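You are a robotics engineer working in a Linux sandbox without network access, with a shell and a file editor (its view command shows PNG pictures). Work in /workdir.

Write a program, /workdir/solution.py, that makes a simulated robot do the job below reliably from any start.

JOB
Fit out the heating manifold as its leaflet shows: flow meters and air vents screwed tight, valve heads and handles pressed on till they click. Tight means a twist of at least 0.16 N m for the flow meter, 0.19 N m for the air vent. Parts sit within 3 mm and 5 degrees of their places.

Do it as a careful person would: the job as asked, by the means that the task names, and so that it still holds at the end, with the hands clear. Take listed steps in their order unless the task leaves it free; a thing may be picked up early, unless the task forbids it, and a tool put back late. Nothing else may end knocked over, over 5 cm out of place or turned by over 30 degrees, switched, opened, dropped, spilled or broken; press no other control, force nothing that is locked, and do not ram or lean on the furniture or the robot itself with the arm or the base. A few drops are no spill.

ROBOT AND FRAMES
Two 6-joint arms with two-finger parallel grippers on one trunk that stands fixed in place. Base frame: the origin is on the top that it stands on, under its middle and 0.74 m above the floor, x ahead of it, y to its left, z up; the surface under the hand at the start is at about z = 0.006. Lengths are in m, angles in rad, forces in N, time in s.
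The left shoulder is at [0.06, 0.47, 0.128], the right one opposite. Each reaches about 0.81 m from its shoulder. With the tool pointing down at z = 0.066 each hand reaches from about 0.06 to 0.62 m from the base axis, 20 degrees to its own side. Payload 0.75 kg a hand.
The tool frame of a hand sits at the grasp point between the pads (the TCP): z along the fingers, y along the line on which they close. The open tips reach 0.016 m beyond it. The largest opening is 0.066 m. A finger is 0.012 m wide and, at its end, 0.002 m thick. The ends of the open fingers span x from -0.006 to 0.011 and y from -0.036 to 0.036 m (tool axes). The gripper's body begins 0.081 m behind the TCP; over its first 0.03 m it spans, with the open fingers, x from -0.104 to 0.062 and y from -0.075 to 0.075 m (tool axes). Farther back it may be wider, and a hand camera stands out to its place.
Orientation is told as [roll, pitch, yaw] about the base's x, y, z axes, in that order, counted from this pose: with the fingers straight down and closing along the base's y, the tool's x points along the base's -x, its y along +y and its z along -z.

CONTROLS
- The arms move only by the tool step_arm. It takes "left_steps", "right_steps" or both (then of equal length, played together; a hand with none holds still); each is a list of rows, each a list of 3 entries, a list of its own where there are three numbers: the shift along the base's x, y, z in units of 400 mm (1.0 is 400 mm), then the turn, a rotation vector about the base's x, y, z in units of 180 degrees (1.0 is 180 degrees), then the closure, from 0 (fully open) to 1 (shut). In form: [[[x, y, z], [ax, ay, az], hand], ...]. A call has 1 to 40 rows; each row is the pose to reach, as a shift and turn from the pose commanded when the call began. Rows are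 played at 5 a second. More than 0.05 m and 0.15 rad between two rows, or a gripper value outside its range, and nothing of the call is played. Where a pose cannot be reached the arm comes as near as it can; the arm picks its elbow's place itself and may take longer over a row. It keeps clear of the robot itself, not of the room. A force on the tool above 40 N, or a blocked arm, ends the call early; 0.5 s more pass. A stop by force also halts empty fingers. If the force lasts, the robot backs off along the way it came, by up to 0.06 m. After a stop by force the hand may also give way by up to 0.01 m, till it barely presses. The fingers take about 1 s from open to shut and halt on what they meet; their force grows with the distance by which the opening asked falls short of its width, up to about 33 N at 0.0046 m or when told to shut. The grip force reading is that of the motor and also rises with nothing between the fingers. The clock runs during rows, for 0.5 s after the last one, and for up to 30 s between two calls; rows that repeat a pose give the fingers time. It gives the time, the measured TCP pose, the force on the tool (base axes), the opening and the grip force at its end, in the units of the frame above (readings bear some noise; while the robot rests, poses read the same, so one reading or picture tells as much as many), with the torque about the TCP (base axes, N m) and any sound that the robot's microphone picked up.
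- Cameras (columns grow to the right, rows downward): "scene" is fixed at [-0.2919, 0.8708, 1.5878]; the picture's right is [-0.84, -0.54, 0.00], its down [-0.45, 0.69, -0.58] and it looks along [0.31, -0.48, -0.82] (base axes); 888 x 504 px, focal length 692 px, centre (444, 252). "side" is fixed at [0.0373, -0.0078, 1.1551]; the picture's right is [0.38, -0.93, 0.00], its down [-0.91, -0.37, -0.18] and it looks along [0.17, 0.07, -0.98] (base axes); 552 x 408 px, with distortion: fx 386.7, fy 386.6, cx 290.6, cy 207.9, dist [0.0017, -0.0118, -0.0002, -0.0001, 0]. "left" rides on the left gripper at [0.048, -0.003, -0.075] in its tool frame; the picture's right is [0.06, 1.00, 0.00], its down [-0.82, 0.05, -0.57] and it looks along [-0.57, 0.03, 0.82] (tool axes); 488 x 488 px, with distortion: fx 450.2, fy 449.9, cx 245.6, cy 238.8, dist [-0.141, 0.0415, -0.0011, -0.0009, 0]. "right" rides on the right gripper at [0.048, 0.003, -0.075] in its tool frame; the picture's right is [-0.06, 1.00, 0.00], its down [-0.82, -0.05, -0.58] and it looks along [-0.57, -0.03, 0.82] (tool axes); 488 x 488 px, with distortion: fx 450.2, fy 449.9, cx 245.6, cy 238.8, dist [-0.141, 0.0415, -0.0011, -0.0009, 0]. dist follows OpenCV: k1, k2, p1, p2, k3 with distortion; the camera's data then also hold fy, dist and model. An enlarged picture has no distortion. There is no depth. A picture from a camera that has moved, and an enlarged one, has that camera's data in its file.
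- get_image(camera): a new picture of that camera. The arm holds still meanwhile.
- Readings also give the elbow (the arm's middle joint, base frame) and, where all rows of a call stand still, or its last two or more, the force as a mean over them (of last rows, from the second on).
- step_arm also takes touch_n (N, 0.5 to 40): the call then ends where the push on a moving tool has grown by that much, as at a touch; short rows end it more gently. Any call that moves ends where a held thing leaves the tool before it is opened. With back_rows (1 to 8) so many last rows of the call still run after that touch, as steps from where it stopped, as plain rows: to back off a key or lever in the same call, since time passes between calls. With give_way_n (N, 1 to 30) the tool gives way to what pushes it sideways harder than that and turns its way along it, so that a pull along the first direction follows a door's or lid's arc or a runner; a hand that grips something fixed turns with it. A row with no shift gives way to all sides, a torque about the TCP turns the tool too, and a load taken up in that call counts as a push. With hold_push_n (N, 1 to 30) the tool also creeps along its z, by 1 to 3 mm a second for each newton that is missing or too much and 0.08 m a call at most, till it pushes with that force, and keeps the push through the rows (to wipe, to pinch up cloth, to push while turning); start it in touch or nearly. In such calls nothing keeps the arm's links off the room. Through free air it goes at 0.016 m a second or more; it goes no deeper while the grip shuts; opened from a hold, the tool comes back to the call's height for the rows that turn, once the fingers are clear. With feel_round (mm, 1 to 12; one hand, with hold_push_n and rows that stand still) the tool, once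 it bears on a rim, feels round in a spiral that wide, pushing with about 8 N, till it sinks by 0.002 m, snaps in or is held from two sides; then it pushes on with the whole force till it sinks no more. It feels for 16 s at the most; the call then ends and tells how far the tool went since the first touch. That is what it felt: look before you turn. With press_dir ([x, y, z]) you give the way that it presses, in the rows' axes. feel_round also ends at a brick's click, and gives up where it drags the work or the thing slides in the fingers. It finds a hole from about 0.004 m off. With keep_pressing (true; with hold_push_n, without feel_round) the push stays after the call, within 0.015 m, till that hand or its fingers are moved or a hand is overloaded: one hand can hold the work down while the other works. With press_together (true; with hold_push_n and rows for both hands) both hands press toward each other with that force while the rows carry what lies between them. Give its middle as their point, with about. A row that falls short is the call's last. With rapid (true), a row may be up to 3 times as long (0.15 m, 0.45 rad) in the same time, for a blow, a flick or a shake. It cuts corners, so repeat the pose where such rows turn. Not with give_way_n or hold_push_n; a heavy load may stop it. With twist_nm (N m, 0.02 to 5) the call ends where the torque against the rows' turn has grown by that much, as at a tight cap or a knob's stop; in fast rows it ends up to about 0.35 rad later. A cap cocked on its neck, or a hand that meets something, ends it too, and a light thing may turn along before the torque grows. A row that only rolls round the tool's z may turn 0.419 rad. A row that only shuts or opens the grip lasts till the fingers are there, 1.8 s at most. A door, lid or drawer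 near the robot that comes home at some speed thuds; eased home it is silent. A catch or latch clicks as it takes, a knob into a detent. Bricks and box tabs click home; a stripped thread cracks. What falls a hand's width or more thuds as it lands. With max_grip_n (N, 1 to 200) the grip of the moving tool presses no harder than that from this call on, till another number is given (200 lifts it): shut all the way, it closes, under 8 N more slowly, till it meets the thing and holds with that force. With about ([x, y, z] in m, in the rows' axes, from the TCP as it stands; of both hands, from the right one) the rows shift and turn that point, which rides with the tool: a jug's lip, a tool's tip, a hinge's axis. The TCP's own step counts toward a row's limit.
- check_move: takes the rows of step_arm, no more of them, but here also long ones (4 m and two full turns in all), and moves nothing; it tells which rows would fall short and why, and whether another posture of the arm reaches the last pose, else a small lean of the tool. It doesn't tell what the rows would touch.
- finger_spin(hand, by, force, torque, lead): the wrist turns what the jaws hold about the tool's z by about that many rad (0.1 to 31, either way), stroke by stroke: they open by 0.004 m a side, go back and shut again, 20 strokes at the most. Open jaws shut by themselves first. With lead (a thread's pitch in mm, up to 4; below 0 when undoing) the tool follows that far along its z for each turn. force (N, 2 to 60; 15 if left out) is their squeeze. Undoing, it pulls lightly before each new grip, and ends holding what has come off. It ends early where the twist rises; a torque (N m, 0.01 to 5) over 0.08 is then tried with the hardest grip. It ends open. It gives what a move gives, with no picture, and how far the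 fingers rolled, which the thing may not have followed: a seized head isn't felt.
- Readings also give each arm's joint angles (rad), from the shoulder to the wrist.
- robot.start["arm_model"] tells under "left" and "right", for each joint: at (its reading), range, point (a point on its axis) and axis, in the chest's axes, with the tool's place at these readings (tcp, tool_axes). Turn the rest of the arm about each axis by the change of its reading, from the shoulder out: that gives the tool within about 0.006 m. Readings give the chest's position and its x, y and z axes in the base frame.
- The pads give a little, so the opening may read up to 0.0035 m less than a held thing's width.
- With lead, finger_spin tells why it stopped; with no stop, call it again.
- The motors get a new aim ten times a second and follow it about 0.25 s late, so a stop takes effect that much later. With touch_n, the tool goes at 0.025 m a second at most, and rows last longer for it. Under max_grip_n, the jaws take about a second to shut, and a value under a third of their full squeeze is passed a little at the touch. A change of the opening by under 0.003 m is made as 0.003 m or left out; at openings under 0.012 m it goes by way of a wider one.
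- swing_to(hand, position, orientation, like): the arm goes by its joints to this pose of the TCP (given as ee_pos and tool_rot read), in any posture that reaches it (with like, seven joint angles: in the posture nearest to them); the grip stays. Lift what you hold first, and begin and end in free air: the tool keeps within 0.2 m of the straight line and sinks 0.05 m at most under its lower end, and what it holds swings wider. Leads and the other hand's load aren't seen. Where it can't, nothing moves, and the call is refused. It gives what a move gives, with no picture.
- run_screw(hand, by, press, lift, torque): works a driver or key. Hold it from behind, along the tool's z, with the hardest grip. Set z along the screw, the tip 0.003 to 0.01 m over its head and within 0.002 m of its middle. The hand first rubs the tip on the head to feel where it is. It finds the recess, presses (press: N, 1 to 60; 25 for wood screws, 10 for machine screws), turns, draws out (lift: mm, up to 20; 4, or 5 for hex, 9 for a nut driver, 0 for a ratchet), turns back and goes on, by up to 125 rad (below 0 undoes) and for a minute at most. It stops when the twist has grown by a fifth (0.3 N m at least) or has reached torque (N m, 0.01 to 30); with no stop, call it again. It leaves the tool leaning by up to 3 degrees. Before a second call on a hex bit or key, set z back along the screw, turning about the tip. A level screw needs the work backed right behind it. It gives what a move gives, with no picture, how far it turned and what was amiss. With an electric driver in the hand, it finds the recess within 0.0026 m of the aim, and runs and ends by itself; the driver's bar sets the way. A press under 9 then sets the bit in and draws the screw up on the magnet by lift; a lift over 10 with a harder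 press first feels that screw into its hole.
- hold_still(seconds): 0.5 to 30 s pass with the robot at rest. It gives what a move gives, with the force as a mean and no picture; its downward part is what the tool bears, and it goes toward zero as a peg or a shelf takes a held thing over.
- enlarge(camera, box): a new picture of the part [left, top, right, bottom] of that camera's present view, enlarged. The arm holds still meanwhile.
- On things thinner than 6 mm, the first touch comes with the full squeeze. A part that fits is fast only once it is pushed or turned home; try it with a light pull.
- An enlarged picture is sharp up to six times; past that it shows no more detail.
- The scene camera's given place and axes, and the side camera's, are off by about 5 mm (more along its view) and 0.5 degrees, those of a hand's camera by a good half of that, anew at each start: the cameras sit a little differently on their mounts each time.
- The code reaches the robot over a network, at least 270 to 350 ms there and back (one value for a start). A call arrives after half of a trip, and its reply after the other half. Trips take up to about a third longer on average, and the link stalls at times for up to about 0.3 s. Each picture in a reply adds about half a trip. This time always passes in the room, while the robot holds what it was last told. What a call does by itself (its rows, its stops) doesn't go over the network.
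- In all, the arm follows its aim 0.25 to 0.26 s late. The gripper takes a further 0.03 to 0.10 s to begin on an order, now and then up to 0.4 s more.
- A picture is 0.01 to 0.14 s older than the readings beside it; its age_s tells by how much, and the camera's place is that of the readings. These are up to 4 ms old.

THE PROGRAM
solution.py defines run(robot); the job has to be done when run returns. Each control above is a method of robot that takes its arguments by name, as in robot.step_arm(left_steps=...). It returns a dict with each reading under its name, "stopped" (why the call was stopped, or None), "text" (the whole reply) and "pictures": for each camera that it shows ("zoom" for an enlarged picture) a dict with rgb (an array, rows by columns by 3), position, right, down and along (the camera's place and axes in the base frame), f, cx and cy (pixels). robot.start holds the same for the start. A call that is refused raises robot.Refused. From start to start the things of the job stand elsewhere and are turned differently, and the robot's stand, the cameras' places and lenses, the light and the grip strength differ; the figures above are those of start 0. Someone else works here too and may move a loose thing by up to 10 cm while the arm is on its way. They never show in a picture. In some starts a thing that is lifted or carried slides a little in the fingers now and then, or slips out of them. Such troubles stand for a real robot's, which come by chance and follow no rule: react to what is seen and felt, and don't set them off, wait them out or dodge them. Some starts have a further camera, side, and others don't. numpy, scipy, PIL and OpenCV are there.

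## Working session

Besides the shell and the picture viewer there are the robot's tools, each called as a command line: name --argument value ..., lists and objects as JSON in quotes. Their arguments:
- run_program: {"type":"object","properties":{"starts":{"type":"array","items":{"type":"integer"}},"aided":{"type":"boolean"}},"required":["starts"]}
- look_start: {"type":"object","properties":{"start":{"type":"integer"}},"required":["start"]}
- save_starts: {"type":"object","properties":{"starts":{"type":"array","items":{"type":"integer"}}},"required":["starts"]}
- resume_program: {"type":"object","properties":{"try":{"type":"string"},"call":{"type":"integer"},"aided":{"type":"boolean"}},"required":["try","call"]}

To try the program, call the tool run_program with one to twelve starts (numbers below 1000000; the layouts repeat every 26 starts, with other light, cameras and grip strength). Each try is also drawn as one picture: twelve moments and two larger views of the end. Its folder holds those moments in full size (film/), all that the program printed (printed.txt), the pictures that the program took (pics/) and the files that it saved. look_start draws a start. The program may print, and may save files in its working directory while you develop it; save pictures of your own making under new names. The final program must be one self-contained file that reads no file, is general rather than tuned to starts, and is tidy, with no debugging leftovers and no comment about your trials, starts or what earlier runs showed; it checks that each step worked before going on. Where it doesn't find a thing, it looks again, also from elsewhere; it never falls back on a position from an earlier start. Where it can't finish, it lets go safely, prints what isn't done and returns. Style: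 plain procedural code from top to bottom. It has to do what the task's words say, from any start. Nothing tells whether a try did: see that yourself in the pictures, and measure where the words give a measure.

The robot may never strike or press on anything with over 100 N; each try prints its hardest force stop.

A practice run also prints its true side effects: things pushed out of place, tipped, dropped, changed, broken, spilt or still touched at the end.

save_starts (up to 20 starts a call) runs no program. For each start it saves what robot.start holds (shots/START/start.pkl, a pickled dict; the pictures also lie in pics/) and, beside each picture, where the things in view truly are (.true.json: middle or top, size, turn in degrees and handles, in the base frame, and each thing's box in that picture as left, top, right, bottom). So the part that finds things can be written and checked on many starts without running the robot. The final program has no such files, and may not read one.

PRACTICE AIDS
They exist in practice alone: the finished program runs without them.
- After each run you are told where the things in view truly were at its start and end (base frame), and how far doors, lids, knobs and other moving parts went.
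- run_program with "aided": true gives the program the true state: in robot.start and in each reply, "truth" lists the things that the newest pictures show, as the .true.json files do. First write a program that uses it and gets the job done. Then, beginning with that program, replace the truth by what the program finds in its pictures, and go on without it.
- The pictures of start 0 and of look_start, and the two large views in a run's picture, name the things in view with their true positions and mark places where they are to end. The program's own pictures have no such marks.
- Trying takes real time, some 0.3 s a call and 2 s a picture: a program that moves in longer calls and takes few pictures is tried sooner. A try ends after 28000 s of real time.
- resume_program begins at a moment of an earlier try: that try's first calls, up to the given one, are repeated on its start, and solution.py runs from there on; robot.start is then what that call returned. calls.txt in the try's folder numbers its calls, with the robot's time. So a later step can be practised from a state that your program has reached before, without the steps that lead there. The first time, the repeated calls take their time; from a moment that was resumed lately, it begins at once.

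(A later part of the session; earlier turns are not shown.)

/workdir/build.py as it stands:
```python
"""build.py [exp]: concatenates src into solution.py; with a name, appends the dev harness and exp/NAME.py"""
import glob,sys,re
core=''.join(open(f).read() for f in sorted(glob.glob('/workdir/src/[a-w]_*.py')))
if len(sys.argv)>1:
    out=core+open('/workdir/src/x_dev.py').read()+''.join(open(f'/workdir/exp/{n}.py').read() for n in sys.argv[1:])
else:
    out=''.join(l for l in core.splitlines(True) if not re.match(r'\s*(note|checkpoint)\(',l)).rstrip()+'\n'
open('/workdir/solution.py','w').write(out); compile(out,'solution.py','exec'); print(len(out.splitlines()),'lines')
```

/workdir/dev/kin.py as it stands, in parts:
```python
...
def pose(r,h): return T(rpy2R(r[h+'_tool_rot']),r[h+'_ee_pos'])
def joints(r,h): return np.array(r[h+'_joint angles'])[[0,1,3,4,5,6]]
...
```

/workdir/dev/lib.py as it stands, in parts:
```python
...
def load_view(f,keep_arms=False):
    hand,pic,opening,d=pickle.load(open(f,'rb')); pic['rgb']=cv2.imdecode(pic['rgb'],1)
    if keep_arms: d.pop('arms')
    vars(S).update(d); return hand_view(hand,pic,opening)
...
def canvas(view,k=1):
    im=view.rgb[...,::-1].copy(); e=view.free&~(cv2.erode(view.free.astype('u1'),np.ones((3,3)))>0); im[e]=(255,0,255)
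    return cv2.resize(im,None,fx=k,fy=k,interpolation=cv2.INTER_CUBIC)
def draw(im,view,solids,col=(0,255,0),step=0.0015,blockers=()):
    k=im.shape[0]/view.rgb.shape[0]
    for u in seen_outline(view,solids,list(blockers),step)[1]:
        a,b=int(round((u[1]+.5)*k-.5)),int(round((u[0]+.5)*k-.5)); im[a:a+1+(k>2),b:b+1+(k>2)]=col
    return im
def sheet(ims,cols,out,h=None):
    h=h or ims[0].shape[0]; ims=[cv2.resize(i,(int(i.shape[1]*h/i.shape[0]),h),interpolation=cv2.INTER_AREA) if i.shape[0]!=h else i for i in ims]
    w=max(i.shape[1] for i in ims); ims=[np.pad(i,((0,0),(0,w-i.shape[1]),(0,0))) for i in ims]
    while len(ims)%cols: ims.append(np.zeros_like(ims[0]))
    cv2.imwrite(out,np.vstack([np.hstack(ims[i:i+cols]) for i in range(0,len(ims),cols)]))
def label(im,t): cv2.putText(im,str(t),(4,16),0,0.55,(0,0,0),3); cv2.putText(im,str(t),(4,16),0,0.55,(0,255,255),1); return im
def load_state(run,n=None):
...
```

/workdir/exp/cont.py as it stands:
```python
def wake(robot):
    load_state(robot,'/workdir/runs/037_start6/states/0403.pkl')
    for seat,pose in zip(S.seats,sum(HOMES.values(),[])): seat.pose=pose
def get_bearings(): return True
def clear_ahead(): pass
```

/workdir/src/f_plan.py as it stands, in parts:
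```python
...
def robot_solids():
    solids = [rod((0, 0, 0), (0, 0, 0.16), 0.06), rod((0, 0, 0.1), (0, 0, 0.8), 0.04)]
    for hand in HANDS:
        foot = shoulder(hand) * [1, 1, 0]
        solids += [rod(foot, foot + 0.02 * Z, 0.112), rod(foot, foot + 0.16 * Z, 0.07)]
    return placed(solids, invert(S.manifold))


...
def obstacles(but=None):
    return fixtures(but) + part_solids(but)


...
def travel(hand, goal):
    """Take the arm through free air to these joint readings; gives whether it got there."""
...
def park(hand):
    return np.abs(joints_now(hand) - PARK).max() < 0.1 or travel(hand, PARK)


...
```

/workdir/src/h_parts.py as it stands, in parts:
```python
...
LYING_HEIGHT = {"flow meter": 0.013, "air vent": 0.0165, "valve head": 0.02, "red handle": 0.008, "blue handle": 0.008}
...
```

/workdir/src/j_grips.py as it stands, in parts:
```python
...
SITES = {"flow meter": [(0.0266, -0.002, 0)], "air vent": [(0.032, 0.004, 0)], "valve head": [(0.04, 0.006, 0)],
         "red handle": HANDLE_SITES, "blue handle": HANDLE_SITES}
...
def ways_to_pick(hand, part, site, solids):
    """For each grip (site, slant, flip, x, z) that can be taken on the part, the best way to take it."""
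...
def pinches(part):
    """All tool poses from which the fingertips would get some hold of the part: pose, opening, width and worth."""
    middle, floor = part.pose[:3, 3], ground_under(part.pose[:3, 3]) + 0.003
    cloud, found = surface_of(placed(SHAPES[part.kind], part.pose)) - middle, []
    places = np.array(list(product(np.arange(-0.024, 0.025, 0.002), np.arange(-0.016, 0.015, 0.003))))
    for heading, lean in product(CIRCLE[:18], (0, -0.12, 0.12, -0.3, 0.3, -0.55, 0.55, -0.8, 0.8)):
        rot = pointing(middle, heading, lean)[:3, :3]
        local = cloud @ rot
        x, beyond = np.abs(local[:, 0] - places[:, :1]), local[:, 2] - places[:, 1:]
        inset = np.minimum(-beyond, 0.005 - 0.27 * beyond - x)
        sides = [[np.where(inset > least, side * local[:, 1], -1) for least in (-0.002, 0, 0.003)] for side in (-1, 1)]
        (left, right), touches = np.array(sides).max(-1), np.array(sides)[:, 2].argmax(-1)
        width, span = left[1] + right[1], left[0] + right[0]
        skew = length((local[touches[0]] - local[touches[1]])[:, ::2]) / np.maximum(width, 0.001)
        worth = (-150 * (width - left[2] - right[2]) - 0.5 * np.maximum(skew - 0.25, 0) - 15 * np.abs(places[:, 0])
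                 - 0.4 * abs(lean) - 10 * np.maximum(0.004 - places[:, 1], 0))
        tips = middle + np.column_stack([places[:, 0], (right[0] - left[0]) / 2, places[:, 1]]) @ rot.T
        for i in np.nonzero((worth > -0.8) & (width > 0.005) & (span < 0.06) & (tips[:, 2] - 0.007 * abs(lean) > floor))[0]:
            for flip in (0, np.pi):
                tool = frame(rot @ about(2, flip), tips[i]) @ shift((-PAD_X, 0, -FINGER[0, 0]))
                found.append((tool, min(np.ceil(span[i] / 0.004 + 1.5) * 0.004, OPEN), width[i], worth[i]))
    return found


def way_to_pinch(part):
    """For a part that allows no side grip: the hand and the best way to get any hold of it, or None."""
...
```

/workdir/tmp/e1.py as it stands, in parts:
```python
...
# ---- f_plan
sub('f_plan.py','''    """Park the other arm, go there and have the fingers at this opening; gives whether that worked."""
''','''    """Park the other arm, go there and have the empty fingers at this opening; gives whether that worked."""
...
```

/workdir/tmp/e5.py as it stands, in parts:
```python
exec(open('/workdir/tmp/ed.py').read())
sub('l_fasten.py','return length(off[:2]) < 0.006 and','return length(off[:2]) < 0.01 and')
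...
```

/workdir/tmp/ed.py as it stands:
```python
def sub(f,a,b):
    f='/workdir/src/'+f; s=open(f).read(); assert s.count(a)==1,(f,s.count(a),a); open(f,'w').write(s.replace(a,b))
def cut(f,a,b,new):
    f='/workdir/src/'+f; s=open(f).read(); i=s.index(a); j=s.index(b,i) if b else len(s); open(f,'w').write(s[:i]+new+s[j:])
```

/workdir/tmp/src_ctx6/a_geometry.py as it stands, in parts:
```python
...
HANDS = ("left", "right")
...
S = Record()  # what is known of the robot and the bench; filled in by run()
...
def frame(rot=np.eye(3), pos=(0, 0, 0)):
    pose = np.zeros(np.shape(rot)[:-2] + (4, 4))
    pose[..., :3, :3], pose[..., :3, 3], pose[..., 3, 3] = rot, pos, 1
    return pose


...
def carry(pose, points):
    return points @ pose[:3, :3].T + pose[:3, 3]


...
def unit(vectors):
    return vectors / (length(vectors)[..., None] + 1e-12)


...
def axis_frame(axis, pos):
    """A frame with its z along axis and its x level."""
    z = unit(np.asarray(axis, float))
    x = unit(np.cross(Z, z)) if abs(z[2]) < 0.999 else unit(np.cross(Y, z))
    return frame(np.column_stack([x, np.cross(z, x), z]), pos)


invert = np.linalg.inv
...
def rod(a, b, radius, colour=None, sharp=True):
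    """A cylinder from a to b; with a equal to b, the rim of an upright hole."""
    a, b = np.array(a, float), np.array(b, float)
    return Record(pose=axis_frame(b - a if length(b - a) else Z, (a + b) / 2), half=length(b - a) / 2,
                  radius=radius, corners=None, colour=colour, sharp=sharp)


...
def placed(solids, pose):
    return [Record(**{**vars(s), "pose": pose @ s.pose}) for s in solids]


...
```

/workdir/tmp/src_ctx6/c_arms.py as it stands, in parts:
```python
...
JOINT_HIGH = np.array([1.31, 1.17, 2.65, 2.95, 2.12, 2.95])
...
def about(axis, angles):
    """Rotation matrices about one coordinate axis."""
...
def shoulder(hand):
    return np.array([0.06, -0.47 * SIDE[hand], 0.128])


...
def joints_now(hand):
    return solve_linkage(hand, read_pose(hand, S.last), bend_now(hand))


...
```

View /workdir/tmp/a.png

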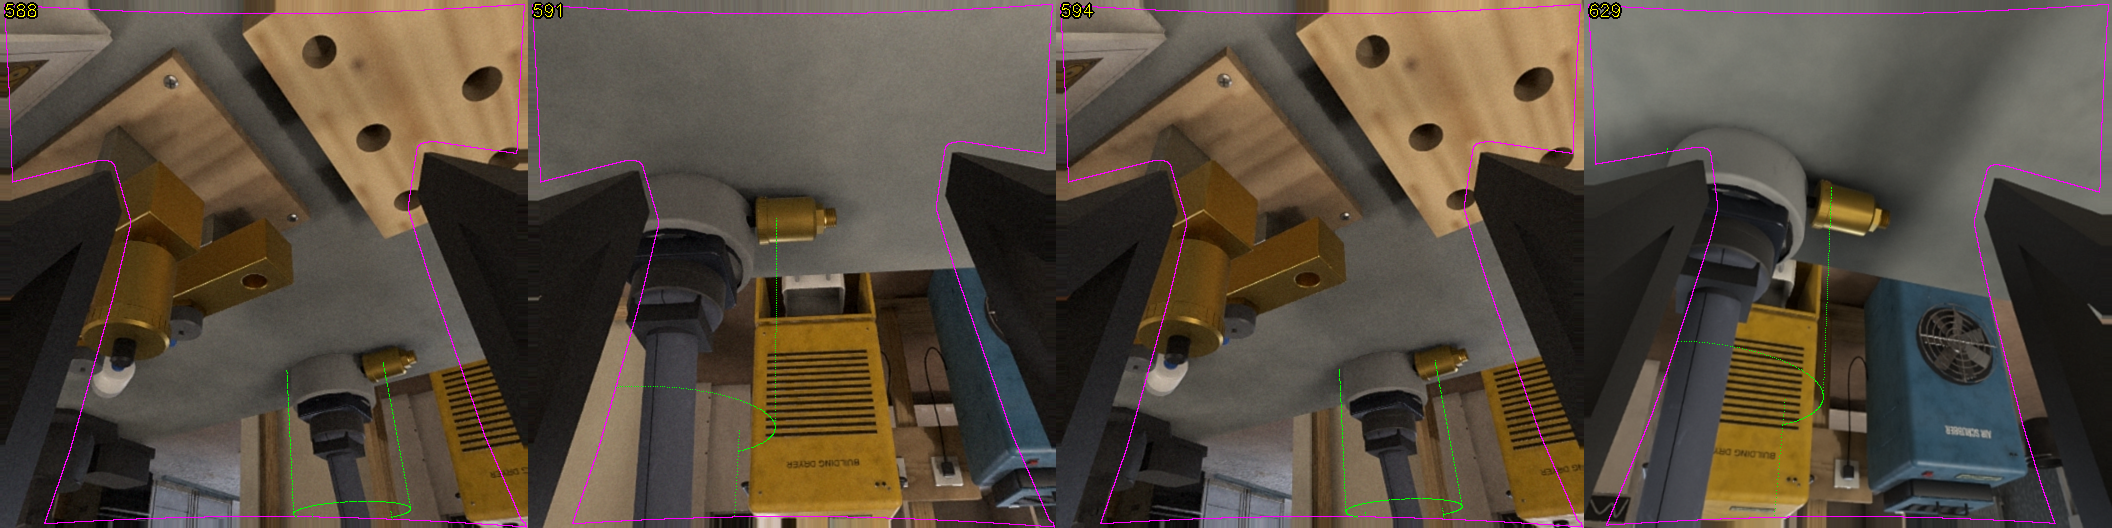

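View /workdir/tmp/b.png

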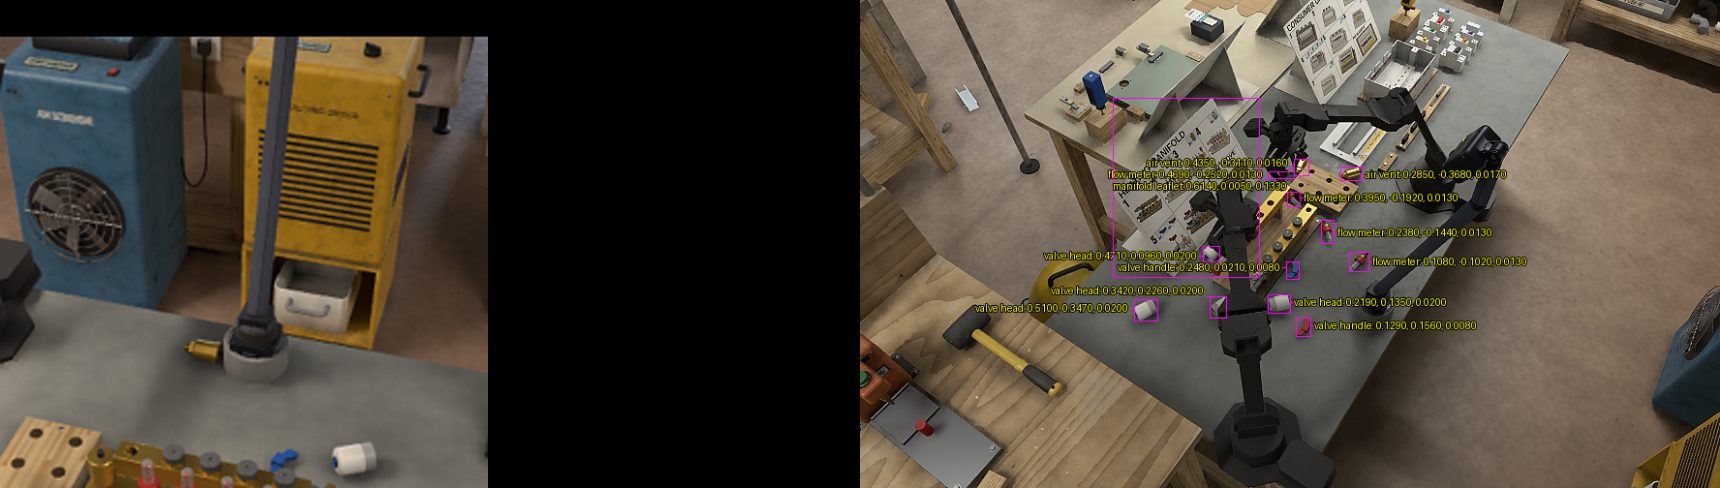

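```bash
cd /workdir && cat > tmp/p2.py <<'E'
exec(open('/workdir/dev/lib.py').read())
st=pickle.load(open(sorted(glob.glob('/workdir/shots/*/start.pkl'))[0],'rb'))
for h in ('left','right'):
    for j in (st['arm_model'][h]['joints'] if 'joints' in st['arm_model'][h] else st['arm_model'][h]): print(h,j)
load_state('040_start73',629)
print(S.manifold)
print([(p.kind,np.round(p.pose[:3,3],3)) for p in S.parts])
E
python3 tmp/p2.py; grep -n "LYING_HEIGHT\|^PARK" src/*.py | head -4
```

```text
left at
left range
left point
left axis
left slides
left tcp
left tool_axes
right at
right range
right point
right axis
right slides
right tcp
right tool_axes
[0.342 0.051] [ 0.     0.003 -0.003] [array([0.349, 0.047]), array([0.336, 0.055])]
[[ 1.      0.0034  0.0034  0.3424]
 [-0.0034  1.     -0.0002  0.0511]
 [-0.0034  0.0002  1.     -0.0011]
 [ 0.      0.      0.      1.    ]]
[]
src/g_calib.py:3:PARK = np.array([-0.3, -0.45, 1.6, 0, 1.7, -0.3])
src/h_parts.py:11:LYING_HEIGHT = {"flow meter": 0.013, "air vent": 0.0165, "valve head": 0.02, "red handle": 0.008, "blue handle": 0.008}
src/j_grips.py:165:    spots = np.array(list(product(np.arange(-0.26, 0.13, 0.02), np.arange(-0.4, 0.45, 0.02), [LYING_HEIGHT[kind]])))
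src/j_grips.py:183:    standing = shift((0.013 - LYING_HEIGHT[kind]) * Z) @ lying @ spin(np.pi / 2 * X)
```

```bash
cd /workdir && cat > tmp/p2.py <<'E'
exec(open('/workdir/dev/lib.py').read())
for f in sorted(glob.glob('/workdir/shots/*/start.pkl'))[:30]:
    st=pickle.load(open(f,'rb'))
    print(f, st['chest position'], [t for t in st['text'].split('\n') if 'surface' in t][:1])
print(st['arm_model']['right']['range'])
E
python3 tmp/p2.py; cat src/g_calib.py; grep -h leaflet runs/040*/log.txt
```

```text
/workdir/shots/0/start.pkl [0.0001, -0.0001, 0.1282] []
/workdir/shots/1/start.pkl [0.0001, 0.0, 0.1281] []
/workdir/shots/10/start.pkl [0.0001, -0.0001, 0.128] []
/workdir/shots/11/start.pkl [-0.0001, -0.0, 0.128] []
/workdir/shots/12/start.pkl [0.0002, 0.0, 0.128] []
/workdir/shots/13/start.pkl [-0.0, -0.0001, 0.1279] []
/workdir/shots/14/start.pkl [-0.0003, 0.0001, 0.1279] []
/workdir/shots/15/start.pkl [0.0001, -0.0001, 0.128] []
/workdir/shots/16/start.pkl [0.0, -0.0, 0.1282] []
/workdir/shots/17/start.pkl [0.0, -0.0, 0.128] []
/workdir/shots/18/start.pkl [-0.0002, 0.0001, 0.128] []
/workdir/shots/19/start.pkl [0.0, -0.0, 0.1281] []
/workdir/shots/2/start.pkl [0.0001, -0.0001, 0.1279] []
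/workdir/shots/20/start.pkl [-0.0001, -0.0001, 0.1281] []
/workdir/shots/21/start.pkl [-0.0, 0.0, 0.1281] []
/workdir/shots/22/start.pkl [0.0001, -0.0001, 0.1282] []
/workdir/shots/23/start.pkl [-0.0002, 0.0001, 0.1279] []
/workdir/shots/24/start.pkl [-0.0003, 0.0, 0.128] []
/workdir/shots/25/start.pkl [0.0, 0.0, 0.1279] []
/workdir/shots/3/start.pkl [-0.0001, -0.0, 0.128] []
/workdir/shots/4/start.pkl [-0.0002, -0.0001, 0.1281] []
/workdir/shots/5/start.pkl [-0.0, 0.0001, 0.1282] []
/workdir/shots/6/start.pkl [0.0002, -0.0, 0.1281] []
/workdir/shots/7/start.pkl [-0.0, 0.0001, 0.128] []
/workdir/shots/8/start.pkl [-0.0001, 0.0001, 0.128] []
/workdir/shots/9/start.pkl [-0.0, -0.0001, 0.1281] []
[[-3.05433, 3.05433], [-1.81514, 1.22173], [0.0, 0.0], [0.03491, 3.10669], [-3.05433, 3.05433], [-1.8326, 2.19911], [-3.05433, 3.05433]]
# ---------------------------------------------------------------- finding the manifold, gauging the arms

PARK = np.array([-0.3, -0.45, 1.6, 0, 1.7, -0.3])


def wake(robot):
    S.robot, S.last, S.arms, S.views, S.manifold = robot, robot.start, {}, [], None
    S.parts, S.heard, S.known_merits = [], [], {}  # the loose parts; the sounds so far
    S.last_seen, S.blocked = None, []  # where a missing part was last seen; where something unseen was felt
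    S.seats = [Record(kind=kind, pose=pose, state="empty") for kind in HOMES for pose in HOMES[kind]]
    for hand in HANDS:
        mount = invert(read_pose(hand, robot.start)) @ camera_pose(robot.start["pictures"][hand])
        S.arms[hand] = Record(base=np.eye(4), offsets=np.zeros(6), told_mount=mount, mount=mount, doubt=0.005,
                              closure=0.0, way=np.zeros(6), trim=np.zeros(6), held=None, sightings=[], bench_tints=[], errors=np.zeros(18))


def spot_manifold(camera):
    """The manifold's pose in the robot's frame as a fixed camera shows it, or None."""
    picture = call("get_image", camera=camera)["pictures"][camera]
    view = make_view(picture, camera_pose(picture))
    guesses = [frame(turn(yaw * Z), (x, y, 0))
               for x, y, yaw in product((0.28, 0.38), np.arange(-0.2, 0.31, 0.1), np.arange(-0.15, 0.16, 0.05))]
    fits = []
    for _, pose in slide_outline(view, MANIFOLD, guesses, 0.07 / view.pose[2, 3], 0.01, shrink=1)[:4]:
        start = frame(turn(turn_of(pose)[2] * Z), drop_onto(view, project(view, pose[:3, 3]), 0))
        fits.append(fit_outline([view], MANIFOLD, start, [0.02, 0.02, 1e-4, 0.01, 0.01, 0.05], (3, 2, 2), 0.006))
    best = max(fits, key=lambda fit: fit.share, default=None)
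    return best.pose if best and best.share > 0.5 else None


def arm_with(hand, errors):
    """Base, joint offsets and camera mount that go with a set of errors."""
    arm = S.arms[hand]
    return (invert(S.manifold) @ shift(errors[:3]) @ spin(errors[3:6], shoulder(hand)), errors[6:12],
            nudged(arm.told_mount, errors[12:], np.eye(3)))


def sight_manifold(view, span):
    """Note where the manifold truly lies in this view; gives whether it was made out."""
    start, eye, axis = np.eye(4), view.pose[:3, 3], view.pose[:3, 2]
    blockers = part_solids()
    if span:
        rolls = [spin(roll * axis, eye) for roll in np.arange(-int(span / 0.03), span / 0.03) * 0.02]
        start = (slide_outline(view, MANIFOLD, rolls, span, 0.005, blockers) or [(0, start)])[0][1]
    fit = fit_outline([view], MANIFOLD, start, [0.015] * 3 + [0.04] * 3, (10, 7, 5, 3, 2, 2), 0.004, blockers)
    note('sight', view.hand, round(fit.share, 2), fit.count, np.round(fit.pose[:3, 3] * 1000, 1), np.round(np.degrees(turn_of(fit.pose)), 2))
    if fit.share < 0.6 or fit.count < 250:
        return False
    spread = invert(fit.sureness) * 4 + np.diag([0.0003] * 3 + [0.002] * 3) ** 2
    S.arms[view.hand].sightings.append((view.joints, invert(view.pose) @ fit.pose, np.linalg.cholesky(invert(spread)).T))
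    return True


def gauge(hand):
    """Fit the arm's errors to all of its sightings of the manifold."""
    arm = S.arms[hand]
    joints, seen, weights = map(np.array, zip(*arm.sightings))
    doubt = np.array([0.02, 0.02, 0.004, 0.004, 0.004, 0.02, 0.002, 0.015, 0.015, 0.05, 0.05, 0.06] + [0.003] * 3 + [0.005] * 3)

    def misfit(scaled):
        base, offsets, mount = arm_with(hand, scaled * doubt)
        poses = base @ linkage(hand, joints + offsets)[0] @ mount @ seen
        return np.append(weights @ np.hstack([poses[:, :3, 3], turn_of(poses)])[..., None], scaled)

    result = least_squares(misfit, arm.errors / doubt, loss="soft_l1", f_scale=2)
    arm.errors = result.x * doubt
    arm.base, arm.offsets, arm.mount = arm_with(hand, arm.errors)
    return np.sqrt(np.mean(result.fun[:-18] ** 2))


def viewpoint(hand, target, distance, heading, tilt):
    """The tool pose from which the hand's camera sees target in the free part of its picture."""
    pose = pointing(np.zeros(3), heading, tilt)
    camera = pose @ S.arms[hand].mount
    return shift(target - carry(camera, distance * unit(np.array([0, -0.1, 1])))) @ pose


def calibrate(hand):
    """Look at the manifold from many sides and fit the arm's errors; gives whether that worked."""
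    arm = S.arms[hand]
    foot = carry(arm.base, shoulder(hand))
    poses = np.array([viewpoint(hand, np.array([0, y, 0.06]), distance, np.arctan2(y - foot[1], -foot[0]) + heading, tilt)
                      for y, distance, heading, tilt in product((-0.19, -0.1, 0, 0.09), (0.22, 0.3, 0.36),
                                                                np.linspace(-1.8, 1.8, 9), (-0.45, -0.1, 0.25))])
    joints = joints_for(hand, poses)
    joints = joints[reachable(joints) & (joints[:, 4] > 0.6) & (joints[:, 2] > 0.65) & (clearance(hand, joints, OPEN, obstacles(), far=0.06) > 0.055)]
    chosen = [joints[length((joints - np.median(joints, 0))).argmin()]]
    while len(chosen) < 16:
        chosen.append(joints[length((joints[:, None] - chosen) * [2, 1.5, 1.5, 1.5, 1.5, 0.7]).min(1).argmax()])
    for batch in (chosen[:9], chosen[9:]):
        while batch and len(arm.sightings) < 9:
            nearest = int(np.argmin(np.abs(np.array(batch) - joints_now(hand)).max(1))) if arm.sightings else 0
            if arrive(hand, batch.pop(nearest), OPEN):
                view = look(hand)
                S.views.append(view)
                if sight_manifold(view, 0.2 if len(arm.sightings) < 3 else 0.06):
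                    misfit = gauge(hand)
                    note('gauge', round(misfit, 2), np.round(arm.errors[:3] * 1000, 1), np.round(np.degrees(arm.errors[3:12]), 2), np.round(arm.errors[12:15] * 1000, 1), np.round(np.degrees(arm.errors[15:]), 2))
    arm.doubt = 0.0015
    for view in S.views:
        view.pose = tool_at(view.hand, view.joints) @ S.arms[view.hand].mount
    return len(arm.sightings) >= 6


[64] leaflet [ 0.17  -0.008] 0.055999999999999994
[64] leaflet [0.178 0.016] 0.016
[64] leaflet [0.174 0.01 ] 0.0
[64] leaflet [0.18 0.03] -0.008
[67] leaflet [ 0.182 -0.004] 0.008
[64] leaflet [0.178 0.04 ] 0.024
[64] leaflet [0.176 0.028] -0.055999999999999994
[64] leaflet [0.18  0.006] -0.048
[64] leaflet [0.096 0.066] 0.016
[64] leaflet [0.162 0.024] 0.016
```

```bash
cd /workdir && ls exp tmp | head -120; grep -rn "1\.31\|1\.309" --include=*.py --include=*.md --include=*.txt exp tmp/src_ctx3 NOTES* 2>/dev/null | head; cat dev/cont.py; grep -rhi "joint" runs/00[1-9]*/printed.txt | cut -c1-250 | sort | uniq -c | sort -rn | head -20
```

```text
exp:
body.py
cal.py
common.py
cont.py
e1.py
e2.py
e3.py
e4.py
e5.py
full.py
probe.py
survey.py

tmp:
019_start30.png
019_start42.png
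a.png
b.png
ba.pkl
body.pkl
c.png
cam.pkl
d1.py
d2.py
d3.py
d4.py
d5.py
d6.py
e1.py
e2.py
e3.py
e4.py
e5.py
ed.py
flow.png
h1.py
h2.py
h3.py
h4.py
h5.py
h6.py
k1.py
mont.py
o1
o2
ortho_0.png
ortho_12.png
ortho_16.png
ortho_20.png
ortho_24.png
ortho_4.png
ortho_8.png
p1.py
p2.py
src_ctx3
src_ctx4
src_ctx5
src_ctx6
t.py
t1.py
t2.py
t3.py
t4.py
t5.py
t6.py
t7.py
valv.png
tmp/src_ctx3/c_arms.py:6:JOINT_HIGH = np.array([1.31, 1.17, 2.65, 2.95, 2.12, 2.95])
"""cont.py RUN CALL: builds a solution that goes on from a 'next' checkpoint"""
import sys,glob,subprocess
run=glob.glob(f'/workdir/runs/{sys.argv[1]}*')[0]
open('/workdir/exp/cont.py','w').write(f'''def wake(robot):
    load_state(robot,'{run}/states/{int(sys.argv[2]):04d}.pkl')
    for seat,pose in zip(S.seats,sum(HOMES.values(),[])): seat.pose=pose
def get_bearings(): return True
{'' if len(sys.argv)>3 else 'def clear_ahead(): pass'}
''')
subprocess.run(['python3','/workdir/build.py','cont']); print(run)
      1 {'stopped': None, 'text': 'left hand would fall short: row 1, 2 (row 1: joint 5 at its end (1 is at the shoulder); short by 0.004 m and 0.035 rad; no clear posture reaches the last pose from here)', 'left hand would fall short': 'row 1, 2 (row 1: joi
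      1 right_joint angles: [0.464, -0.168, 0.0, 1.459, 0.002, 1.861, 0.456]
      1 right_joint angles: [0.464, -0.166, 0.0, 1.457, 0.002, 1.861, 0.457]
      1 right joints allow a turn about the tool's z of: [2.618, -3.491]
      1 left_joint angles: [0.916, -0.337, 0.0, 1.616, 0.002, 1.883, 0.913]
      1 left_joint angles: [0.915, -0.337, 0.0, 1.613, 0.002, 1.88, 0.911]
      1 left joints allow a turn about the tool's z of: [3.84, -2.094]
      1 chest axes: [[1.0, 0.0, 0.0], [0.0, 1.0, 0.0], [0.0, 0.0, 1.0]] [] ['stopped', 'text', 't', 'left_ee_pos', 'left_tool_rot', 'left_wrist_force', 'left_ft_torque', 'left_grip_width', 'left_finger_force', 'left_joint angles', 'left_elbow', 'right_ee_pos
```

```bash
cd /workdir && cat > exp/probe2.py <<'E'
def run(robot):
    load_state(robot,'/workdir/runs/040_start73/states/0629.pkl')
    JOINT_HIGH[0]=1.9
    for hand in HANDS[::-1]:
        park(HANDS[hand=='left'])
        for q0 in (1.2,1.4,1.55,1.7,1.85):
            q=np.array([q0,-0.3,1.9,0,1.3,0.0])
            try:
                ok=travel(hand,q)
                print(hand,q0,ok,np.round(joints_now(hand),2),S.last['stopped'],[l for l in S.last['text'].split('\n') if 'reach' in l or 'short' in l])
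            except robot.Refused as e: print(hand,q0,e)
E
python3 build.py probe2; cat build.py
```

```text
2057 lines
"""build.py [exp]: concatenates src into solution.py; with a name, appends the dev harness and exp/NAME.py"""
import glob,sys,re
core=''.join(open(f).read() for f in sorted(glob.glob('/workdir/src/[a-w]_*.py')))
if len(sys.argv)>1:
    out=core+open('/workdir/src/x_dev.py').read()+''.join(open(f'/workdir/exp/{n}.py').read() for n in sys.argv[1:])
else:
    out=''.join(l for l in core.splitlines(True) if not re.match(r'\s*(note|checkpoint)\(',l)).rstrip()+'\n'
open('/workdir/solution.py','w').write(out); compile(out,'solution.py','exec'); print(len(out.splitlines()),'lines')
```

resume_program --try "040_start73" --call 629

```text
start 73: the program ran to its end; ended at 1238 s after 20 calls; force stops 0; side effects: none; picture: runs/041_start73/film.png
truly, at the start (base frame, m): flow meter middle [0.161, -0.261, 0.013], turned -37.0 degrees; flow meter middle [0.098, -0.055, 0.013], turned -32.0 degrees; flow meter middle [0.136, -0.16, 0.013], turned -70.0 degrees; flow meter middle [0.222, -0.242, 0.013], turned 87.0 degrees; air vent middle [0.443, -0.304, 0.016], turned 11.0 degrees; air vent middle [0.228, -0.043, 0.016], turned -162.0 degrees; valve head middle [0.251, 0.321, 0.02], turned -46.0 degrees; valve head middle [0.378, 0.299, 0.02], turned 9.0 degrees; valve head middle [0.18, 0.191, 0.02], turned 119.0 degrees; valve head middle [0.236, 0.411, 0.02], turned -125.0 degrees; valve handle middle [0.418, 0.415, 0.008], turned -35.0 degrees; valve handle middle [0.204, 0.095, 0.008], turned 164.0 degrees; manifold leaflet middle [0.535, 0.113, 0.133], turned -89.0 degrees; cover screw middle [0.215, -0.405, 0.016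], turned -90.0 degrees; cover screw middle [0.215, -0.445, 0.016], turned -90.0 degrees
truly, at the end (base frame, m): flow meter middle [0.39, 0.07, 0.123], turned -97.0 degrees; flow meter middle [0.39, 0.02, 0.123], turned -99.0 degrees; flow meter middle [0.39, -0.03, 0.123], turned -163.0 degrees; flow meter middle [0.39, 0.12, 0.123], turned 105.0 degrees; air vent middle [0.39, -0.09, 0.132], turned -22.0 degrees; air vent middle [0.013, -0.078, 0.016], turned 6.0 degrees; valve head middle [0.251, 0.321, 0.02], turned -46.0 degrees; valve head middle [0.378, 0.299, 0.02], turned 9.0 degrees; valve head middle [0.18, 0.191, 0.02], turned 119.0 degrees; valve head middle [0.236, 0.411, 0.02], turned -125.0 degrees; valve handle middle [0.418, 0.415, 0.008], turned -35.0 degrees; valve handle middle [0.204, 0.095, 0.008], turned 164.0 degrees; cable grommet middle [0.21, -0.53, 0.023], turned -90.0 degrees; cable grommet middle [0.21, -0.59, 0.023], turned -90.0 degrees; consumer unit cover middle [0.355, -0.48, 0.013], turned -90.0 degrees; cable grommet middle [0.21, -0.65, 0.023], turned -90.0 degrees
right 1.2 True [ 1.19 -0.3   1.9  -0.    1.3  -0.01] None []
right 1.4 True [ 1.34 -0.3   1.9  -0.    1.31 -0.01] None []
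right 1.55 False [ 1.34 -0.3   1.9  -0.    1.31 -0.01] None []
right 1.7 False [ 1.33 -0.58  2.09 -0.    1.31 -0.01] None []
right 1.85 False [ 1.33 -0.58  2.09 -0.    1.32 -0.02] None []
left 1.2 True [ 1.19 -0.32  1.89  0.    1.3  -0.02] None []
left 1.4 True [ 1.34 -0.32  1.89  0.    1.3  -0.02] None []
left 1.55 False [ 1.34 -0.32  1.89  0.    1.3  -0.02] None []
left 1.7 False [ 1.34 -0.32  1.89  0.    1.3  -0.02] None []
left 1.85 False [ 1.34 -0.32  1.89  0.    1.3  -0.02] None []
```

```bash
cd /workdir && cut -c1-400 runs/041_start73/log.txt; tail -22 runs/041_start73/calls.txt | cut -c1-300
```

```text
[630]   > step_arm {'left_steps': 25} p=[-42.  498.2 360.9] F=[2.9, 0.5, 4.0] T=[-0.02, 0.03, -0.04] w=0.066 ff=0.0   
[631]   > step_arm {'right_steps': 15} p=[-175.6 -220.2  234.4] F=[0.4, -1.5, 1.1] T=[-0.13, 0.03, 0.05] w=0.066 ff=0.1   
[632]   > step_arm {'right_steps': 4} p=[-220.3 -207.2  233. ] F=[0.1, -2.4, -1.7] T=[-0.09, 0.01, 0.03] w=0.066 ff=0.0  {'right hand out of reach, approached as far as the arm can': "row 3 (row 3: the arm would meet the robot's body; short by 0.015 m and 0.035 rad)"} 
[633]   > swing_to {'hand': 'right'} p=[-220.3 -207.1  233. ] F=[0.4, 1.6, -0.4] T=[0.0, 0.0, -0.02] w=0.066 ff=0.1   
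[634]   > step_arm {'right_steps': 4} p=[-220.3 -207.1  233. ] F=[0.9, 1.0, 0.3] T=[0.03, 0.0, 0.01] w=0.066 ff=0.0  {'right hand out of reach, approached as far as the arm can': "row 1 (row 1: the arm would meet the robot's body; short by 0.029 m and 0.087 rad)"} 
[635]   > swing_to {'hand': 'right'} p=[-220.3 -207.2  233.1] F=[0.5, 1.7, 0.9] T=[0.02, -0.01, 0.02] w=0.066 ff=0.1   
[636]   > step_arm {'right_steps': 10} p=[-237.  -272.7  242.8] F=[1.4, 3.1, 1.6] T=[-0.02, 0.01, -0.04] w=0.066 ff=0.0  {'right hand out of reach, approached as far as the arm can': "row 3 (row 3: the arm would meet the robot's body; short by 0.019 m and 0.052 rad)"} 
[637]   > swing_to {'hand': 'right'} p=[-237.1 -272.9  242.6] F=[0.3, 0.5, 1.0] T=[0.05, 0.02, 0.02] w=0.066 ff=0.0   
[638]   > step_arm {'right_steps': 8} p=[-237.7 -272.9  243.1] F=[0.5, -0.2, -1.0] T=[-0.01, 0.0, 0.0] w=0.066 ff=0.1  {'right hand out of reach, approached as far as the arm can': "row 1 (row 1: the arm would meet the robot's body; short by 0.023 m and 0.087 rad)"} 
[639]   > swing_to {'hand': 'right'} p=[-237.7 -272.9  243.1] F=[-0.1, 1.7, 0.0] T=[0.04, -0.01, 0.03] w=0.066 ff=0.1   
[640]   > step_arm {'right_steps': 14} p=[ -40.2 -588.   357. ] F=[-2.4, 1.1, -3.7] T=[-0.04, -0.05, -0.07] w=0.066 ff=0.0   
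[641]   > step_arm {'left_steps': 15} p=[-167.5  129.1  237.2] F=[0.8, -0.2, 1.4] T=[0.09, 0.01, -0.04] w=0.066 ff=0.1   
[642]   > step_arm {'left_steps': 4} p=[-212.8  114.2  236.4] F=[0.2, 1.4, 0.4] T=[-0.03, 0.02, -0.06] w=0.066 ff=0.1  {'left hand out of reach, approached as far as the arm can': "row 3 (row 3: the arm would meet the robot's body; short by 0.014 m and 0.035 rad)"} 
[643]   > swing_to {'hand': 'left'} p=[-213.  115.  236.] F=[0.5, 1.0, -0.8] T=[-0.06, -0.02, -0.01] w=0.066 ff=0.1   
[644]   > step_arm {'left_steps': 4} p=[-213.1  115.5  235.9] F=[0.0, 1.0, -2.4] T=[-0.06, -0.01, -0.01] w=0.066 ff=0.1  {'left hand out of reach, approached as far as the arm can': "row 1 (row 1: the arm would meet the robot's body; short by 0.03 m and 0.087 rad)"} 
[645]   > swing_to {'hand': 'left'} p=[-213.1  115.4  236. ] F=[0.3, -1.1, -0.1] T=[0.02, 0.04, 0.01] w=0.066 ff=0.1   
[646]   > step_arm {'left_steps': 6} p=[-213.2  115.5  236.1] F=[0.6, -1.2, 0.8] T=[0.02, 0.0, -0.06] w=0.066 ff=0.1  {'left hand out of reach, approached as far as the arm can': "row 1 (row 1: the arm would meet the robot's body; short by 0.024 m and 0.07 rad)"} 
[647]   > swing_to {'hand': 'left'} p=[-213.2  115.5  236.1] F=[0.1, -1.7, -0.5] T=[0.04, 0.0, 0.02] w=0.066 ff=0.1   
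[648]   > step_arm {'left_steps': 8} p=[-213.2  115.5  236.1] F=[0.8, -1.1, 0.8] T=[0.03, 0.0, 0.03] w=0.066 ff=0.0  {'left hand out of reach, approached as far as the arm can': "row 1 (row 1: the arm would meet the robot's body; short by 0.025 m and 0.07 rad)"} 
[649]   > swing_to {'hand': 'left'} p=[-213.2  115.5  236.1] F=[1.0, -1.5, 0.2] T=[0.02, 0.06, -0.01] w=0.066 ff=0.0   
628 1201.7 s hold_still
629 1202.1 s get_image
630 1208.1 s step_arm
631 1212.0 s step_arm
632 1213.4 s step_arm
633 1214.6 s swing_to
634 1215.7 s step_arm
635 1216.8 s swing_to
636 1218.2 s step_arm
637 1219.3 s swing_to
638 1220.3 s step_arm
639 1221.4 s swing_to
640 1225.1 s step_arm
641 1229.0 s step_arm
642 1230.4 s step_arm
643 1231.5 s swing_to
644 1232.5 s step_arm
645 1233.6 s swing_to
646 1234.7 s step_arm
647 1235.7 s swing_to
648 1236.8 s step_arm
649 1237.8 s swing_to
```

```bash
cd /workdir && python3 build.py full && nproc && cat > tmp/p3.py <<'E'
exec(open('/workdir/dev/lib.py').read())
from multiprocessing import Pool
load_state('040_start73',629)
S.parts=[]
def note(*a): pass
def one(a):
    kind,x,y,yaw=a
    pos=carry(invert(S.manifold),np.array([x,y,0.]));pos[2]=LYING_HEIGHT[kind]
    part=Record(kind=kind,pose=frame(about(2,yaw)@about(0,-np.pi/2),pos),failures=0)
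    if any(ways_to_pick(h,part,s,obstacles(part)) for h in HANDS for s in SITES[kind]): return '#'
    return '+' if way_to_pinch(part) else '.'
xs=[0.14,0.11,0.08,0.05,0.02,-0.01]; ys=[0,-0.05,-0.1,-0.15,-0.2,-0.25,-0.3]; yaws=np.radians([0,30,60,90,120,150,180])
for kind in sys.argv[1:]:
    with Pool(8) as p: r=p.map(one,[(kind,x,y,w) for x in xs for y in ys for w in yaws],1)
    r=np.array(r).reshape(len(xs),len(ys),-1); print(kind, ys)
    for x,row in zip(xs,r): print(f'{x:5.2f}',' '.join(''.join(c) for c in row))
E
time OMP_NUM_THREADS=1 python3 tmp/p3.py "air vent" "valve head"
```

```text
2046 lines
2
[0.342 0.051] [ 0.     0.003 -0.003] [array([0.349, 0.047]), array([0.336, 0.055])]
air vent [0, -0.05, -0.1, -0.15, -0.2, -0.25, -0.3]
 0.14 ####### ####### ####### ####### ####### ####### #######
 0.11 ####### ####### ####### ####### ####### ####### #######
 0.08 +++#+++ +###### ####### ####### ####### ####### #######
 0.05 +.+++.+ +++++++ +####++ +####++ ####### ####### #######
 0.02 ....... ..+.... +###+++ +####++ +####++ +####++ ++####+
-0.01 ....... ....... +.##.+. ++##+++ ++###++ ++###++ +++##++
valve head [0, -0.05, -0.1, -0.15, -0.2, -0.25, -0.3]
 0.14 ####### ####### ####### ####### ####### ####### #######
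 0.11 ####### ####### ####### ####### ####### ####### #######
 0.08 +++#+++ +####+# ####### ####### ####### ####### #######
 0.05 +.+++.+ +++++++ +####++ +####++ ####### ####### #######
 0.02 ....... ..+.... +###+++ +####++ +####++ +####++ ++####+
-0.01 ....... ....... +.++.+. ++##+++ ++###++ ++###++ ++.##++
real	6m23.973s
user	9m38.849s
sys	2m48.275s
```

```bash
cd /workdir && cat > tmp/p1.py <<'E'
exec(open('/workdir/dev/lib.py').read())
ims=[]
for n in (588,591,629):
    v=load_view(f'/workdir/runs/040_start73/views/{n:04d}.pkl')
    post=placed([rod((0,0,0),(0,0,0.04),0.046),rod((0,0,0.04),(0,0,0.095),0.036),rod((0,0,0.095),(0,0,0.8),0.02)],S.arms[v.hand].base)
    v.free=v.whole
    im=canvas(v,1); draw(im,v,post,step=0.001); ims.append(label(im,n))
sheet(ims,3,'tmp/a.png')
load_state('040_start73',629)
def robot_solids():
    solids = [rod((0,0,0),(0,0,0.04),0.047),rod((0,0,0.04),(0,0,0.095),0.04),rod((0,0,0.095),(0,0,0.8),0.03)]
    for hand in HANDS:
        foot = shoulder(hand) * [1, 1, 0]
        solids += [rod(foot, foot + 0.02 * Z, 0.112), rod(foot, foot + 0.16 * Z, 0.07)]
    return placed(solids, invert(S.manifold))
part=Record(kind='air vent',pose=axis_frame(unit(np.array([0.05,1,0])),np.array([-0.332,-0.124,0.0165])),failures=0)
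print([len(ways_to_pick(h,part,s,obstacles(part))) for h in HANDS for s in SITES[part.kind]])
w=way_to_pinch(part); print(w)
E
python3 tmp/p1.py
```

```text
[0.342 0.051] [ 0.     0.003 -0.003] [array([0.349, 0.047]), array([0.336, 0.055])]
[0, 0]
None
```

View /workdir/tmp/a.png

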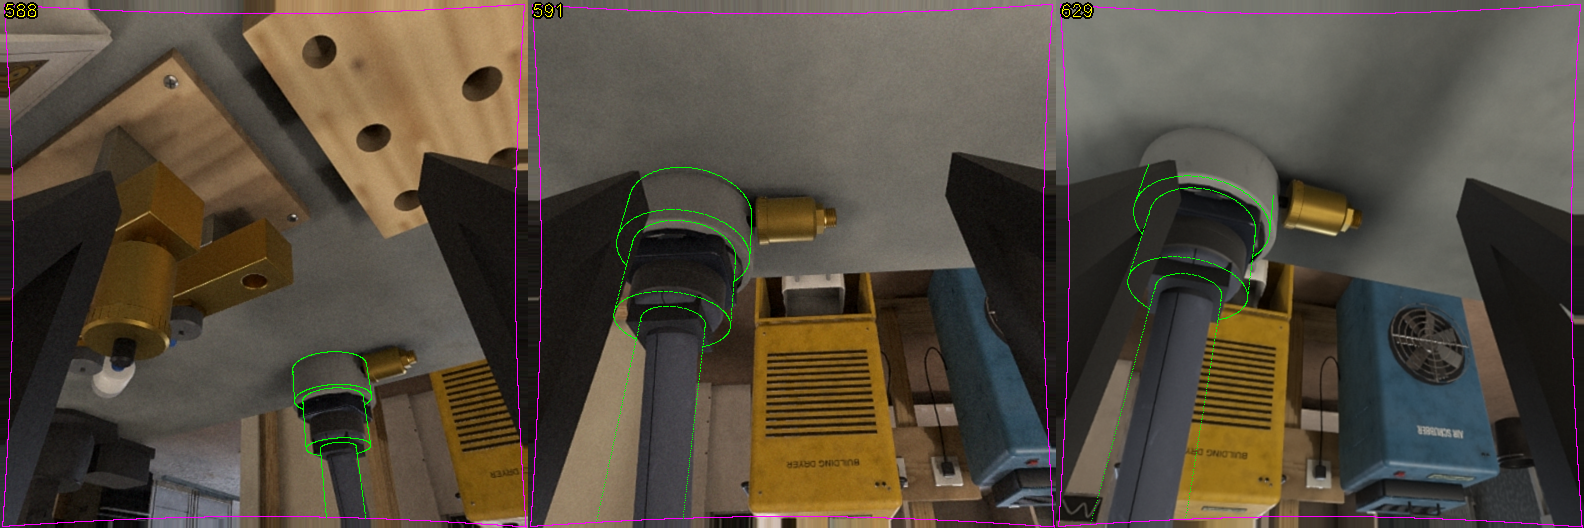

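```bash
cd /workdir && cp -r src tmp/src_ctx7 && python3 - <<'E'
exec(open('/workdir/tmp/ed.py').read())
sub('f_plan',"solids = [rod((0, 0, 0), (0, 0, 0.16), 0.06), rod((0, 0, 0.1), (0, 0, 0.8), 0.04)]",
"solids = [rod((0, 0, 0), top * Z, radius) for top, radius in ((0.045, 0.05), (0.1, 0.045), (0.8, 0.035))]")
sub('j_grips',"0.55, -0.55, 0.8, -0.8" if False else "-0.55, 0.55, -0.8, 0.8)):","-0.55, 0.55, -0.8, 0.8, -1, 1)):")
E
cat > tmp/p4.py <<'E'
exec(open('/workdir/dev/lib.py').read())
load_state('040_start73',629)
for ax in ([0.05,1,0],[0.05,-1,0],[0.4,1,0],[-0.4,1,0]):
    part=Record(kind='air vent',pose=axis_frame(unit(np.array(ax)),np.array([-0.332,-0.124,0.0165])),failures=0)
    t=time.time()
    w=way_to_pinch(part); print(ax,time.time()-t,w and (w[0],w[1].merit,w[1].width,w[1].opening,w[1].joints[-1],w[1].tool))
E
python3 tmp/p4.py
```

```text
[0.342 0.051] [ 0.     0.003 -0.003] [array([0.349, 0.047]), array([0.336, 0.055])]
[0.05, 1, 0] 3.5668554306030273 None
[0.05, -1, 0] 3.40149188041687 None
[0.4, 1, 0] 3.5929806232452393 None
[-0.4, 1, 0] 3.2901744842529297 NoneTraceback (most recent call last):
  File "<stdin>", line 2, in <module>
  File "<string>", line 2, in sub
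FileNotFoundError: [Errno 2] No such file or directory: '/workdir/src/f_plan'
```

```bash
cd /workdir && python3 - <<'E'
exec(open('/workdir/tmp/ed.py').read())
sub('f_plan.py',"solids = [rod((0, 0, 0), (0, 0, 0.16), 0.06), rod((0, 0, 0.1), (0, 0, 0.8), 0.04)]",
"solids = [rod((0, 0, 0), top * Z, radius) for top, radius in ((0.045, 0.05), (0.1, 0.045), (0.8, 0.035))]")
sub('j_grips.py',"-0.55, 0.55, -0.8, 0.8)):","-0.55, 0.55, -0.8, 0.8, -1, 1)):")
E
python3 tmp/p4.py
```

```text
[0.342 0.051] [ 0.     0.003 -0.003] [array([0.349, 0.047]), array([0.336, 0.055])]
[0.05, 1, 0] 4.328259229660034 ('right', np.float64(1.1544584930032875), np.float64(0.059779418124757774), 0.066, array([ 1.2724,  0.3087,  2.3257,  1.51  ,  0.9145, -2.5476]), array([[ 0.4139, -0.6428, -0.6446, -0.3241],
       [-0.3473, -0.766 ,  0.5409, -0.1312],
       [-0.8415,  0.    , -0.5403,  0.0257],
       [ 0.    ,  0.    ,  0.    ,  1.    ]]))
[0.05, -1, 0] 4.488314390182495 ('right', np.float64(1.6659009197112629), np.float64(0.051496502210005256), np.float64(0.06), array([ 1.2727,  0.3085,  2.3377,  1.5196,  0.9146, -2.5627]), array([[ 0.4139, -0.6428, -0.6446, -0.3252],
       [-0.3473, -0.766 ,  0.5409, -0.1342],
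       [-0.8415,  0.    , -0.5403,  0.0241],
       [ 0.    ,  0.    ,  0.    ,  1.    ]]))
[0.4, 1, 0] 4.251507043838501 ('right', np.float64(1.9343068473046667), np.float64(0.05927937275065513), 0.066, array([ 1.2127,  0.3587,  2.2263,  1.2828,  1.0375, -2.5037]), array([[ 0.4679, -0.5   , -0.7287, -0.3148],
       [-0.2702, -0.866 ,  0.4207, -0.1372],
       [-0.8415,  0.    , -0.5403,  0.0256],
       [ 0.    ,  0.    ,  0.    ,  1.    ]]))
[-0.4, 1, 0] 4.025675535202026 ('right', np.float64(1.8776273236016512), np.float64(0.03870740111594738), np.float64(0.048), array([ 1.262 ,  0.3051,  2.3336,  1.5041,  0.9196, -2.553 ]), array([[ 0.4139, -0.6428, -0.6446, -0.3219],
       [-0.3473, -0.766 ,  0.5409, -0.1342],
       [-0.8415,  0.    , -0.5403,  0.0257],
       [ 0.    ,  0.    ,  0.    ,  1.    ]]))
```

```bash
cd /workdir && grep -n "checkpoint" runs/040_start73/log.txt | tail -5; python3 dev/cont.py 040_start73 591
```

```text
818:[562] checkpoint next
840:[578] checkpoint next
858:[591] checkpoint next
907:[629] checkpoint next
951:[664] checkpoint next
2051 lines
/workdir/runs/040_start73
```

resume_program --try "040_start73" --call 591

```text
start 73: the program ran to its end; ended at 2707 s after 812 calls; force stops 0; side effects: none; picture: runs/042_start73/film.png
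truly, at the start (base frame, m): flow meter middle [0.161, -0.261, 0.013], turned -37.0 degrees; flow meter middle [0.098, -0.055, 0.013], turned -32.0 degrees; flow meter middle [0.136, -0.16, 0.013], turned -70.0 degrees; flow meter middle [0.222, -0.242, 0.013], turned 87.0 degrees; air vent middle [0.443, -0.304, 0.016], turned 11.0 degrees; air vent middle [0.228, -0.043, 0.016], turned -162.0 degrees; valve head middle [0.251, 0.321, 0.02], turned -46.0 degrees; valve head middle [0.378, 0.299, 0.02], turned 9.0 degrees; valve head middle [0.18, 0.191, 0.02], turned 119.0 degrees; valve head middle [0.236, 0.411, 0.02], turned -125.0 degrees; valve handle middle [0.418, 0.415, 0.008], turned -35.0 degrees; valve handle middle [0.204, 0.095, 0.008], turned 164.0 degrees; manifold leaflet middle [0.535, 0.113, 0.133], turned -89.0 degrees; cover screw middle [0.215, -0.405, 0.016], turned -90.0 degrees; cover screw middle [0.215, -0.445, 0.016], turned -90.0 degrees
truly, at the end (base frame, m): flow meter middle [0.39, 0.07, 0.123], turned -97.0 degrees; flow meter middle [0.39, 0.02, 0.123], turned -99.0 degrees; flow meter middle [0.39, -0.03, 0.123], turned -163.0 degrees; flow meter middle [0.39, 0.12, 0.123], turned 105.0 degrees; air vent middle [0.39, -0.09, 0.132], turned -22.0 degrees; air vent middle [0.3, -0.09, 0.098], turned 113.0 degrees; valve head middle [0.3, -0.03, 0.107], turned -110.0 degrees; valve head middle [0.3, 0.07, 0.107], turned 102.0 degrees; valve head middle [0.3, 0.021, 0.107], turned 75.0 degrees; valve head middle [0.3, 0.12, 0.107], turned 70.0 degrees; valve handle middle [0.39, 0.18, 0.126], turned 91.0 degrees; valve handle middle [0.3, 0.18, 0.092], turned 90.0 degrees; cable grommet middle [0.21, -0.53, 0.023], turned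 -90.0 degrees; cable grommet middle [0.21, -0.59, 0.023], turned -90.0 degrees; consumer unit cover middle [0.355, -0.48, 0.013], turned -90.0 degrees; cable grommet middle [0.21, -0.65, 0.023], turned -90.0 degrees
```

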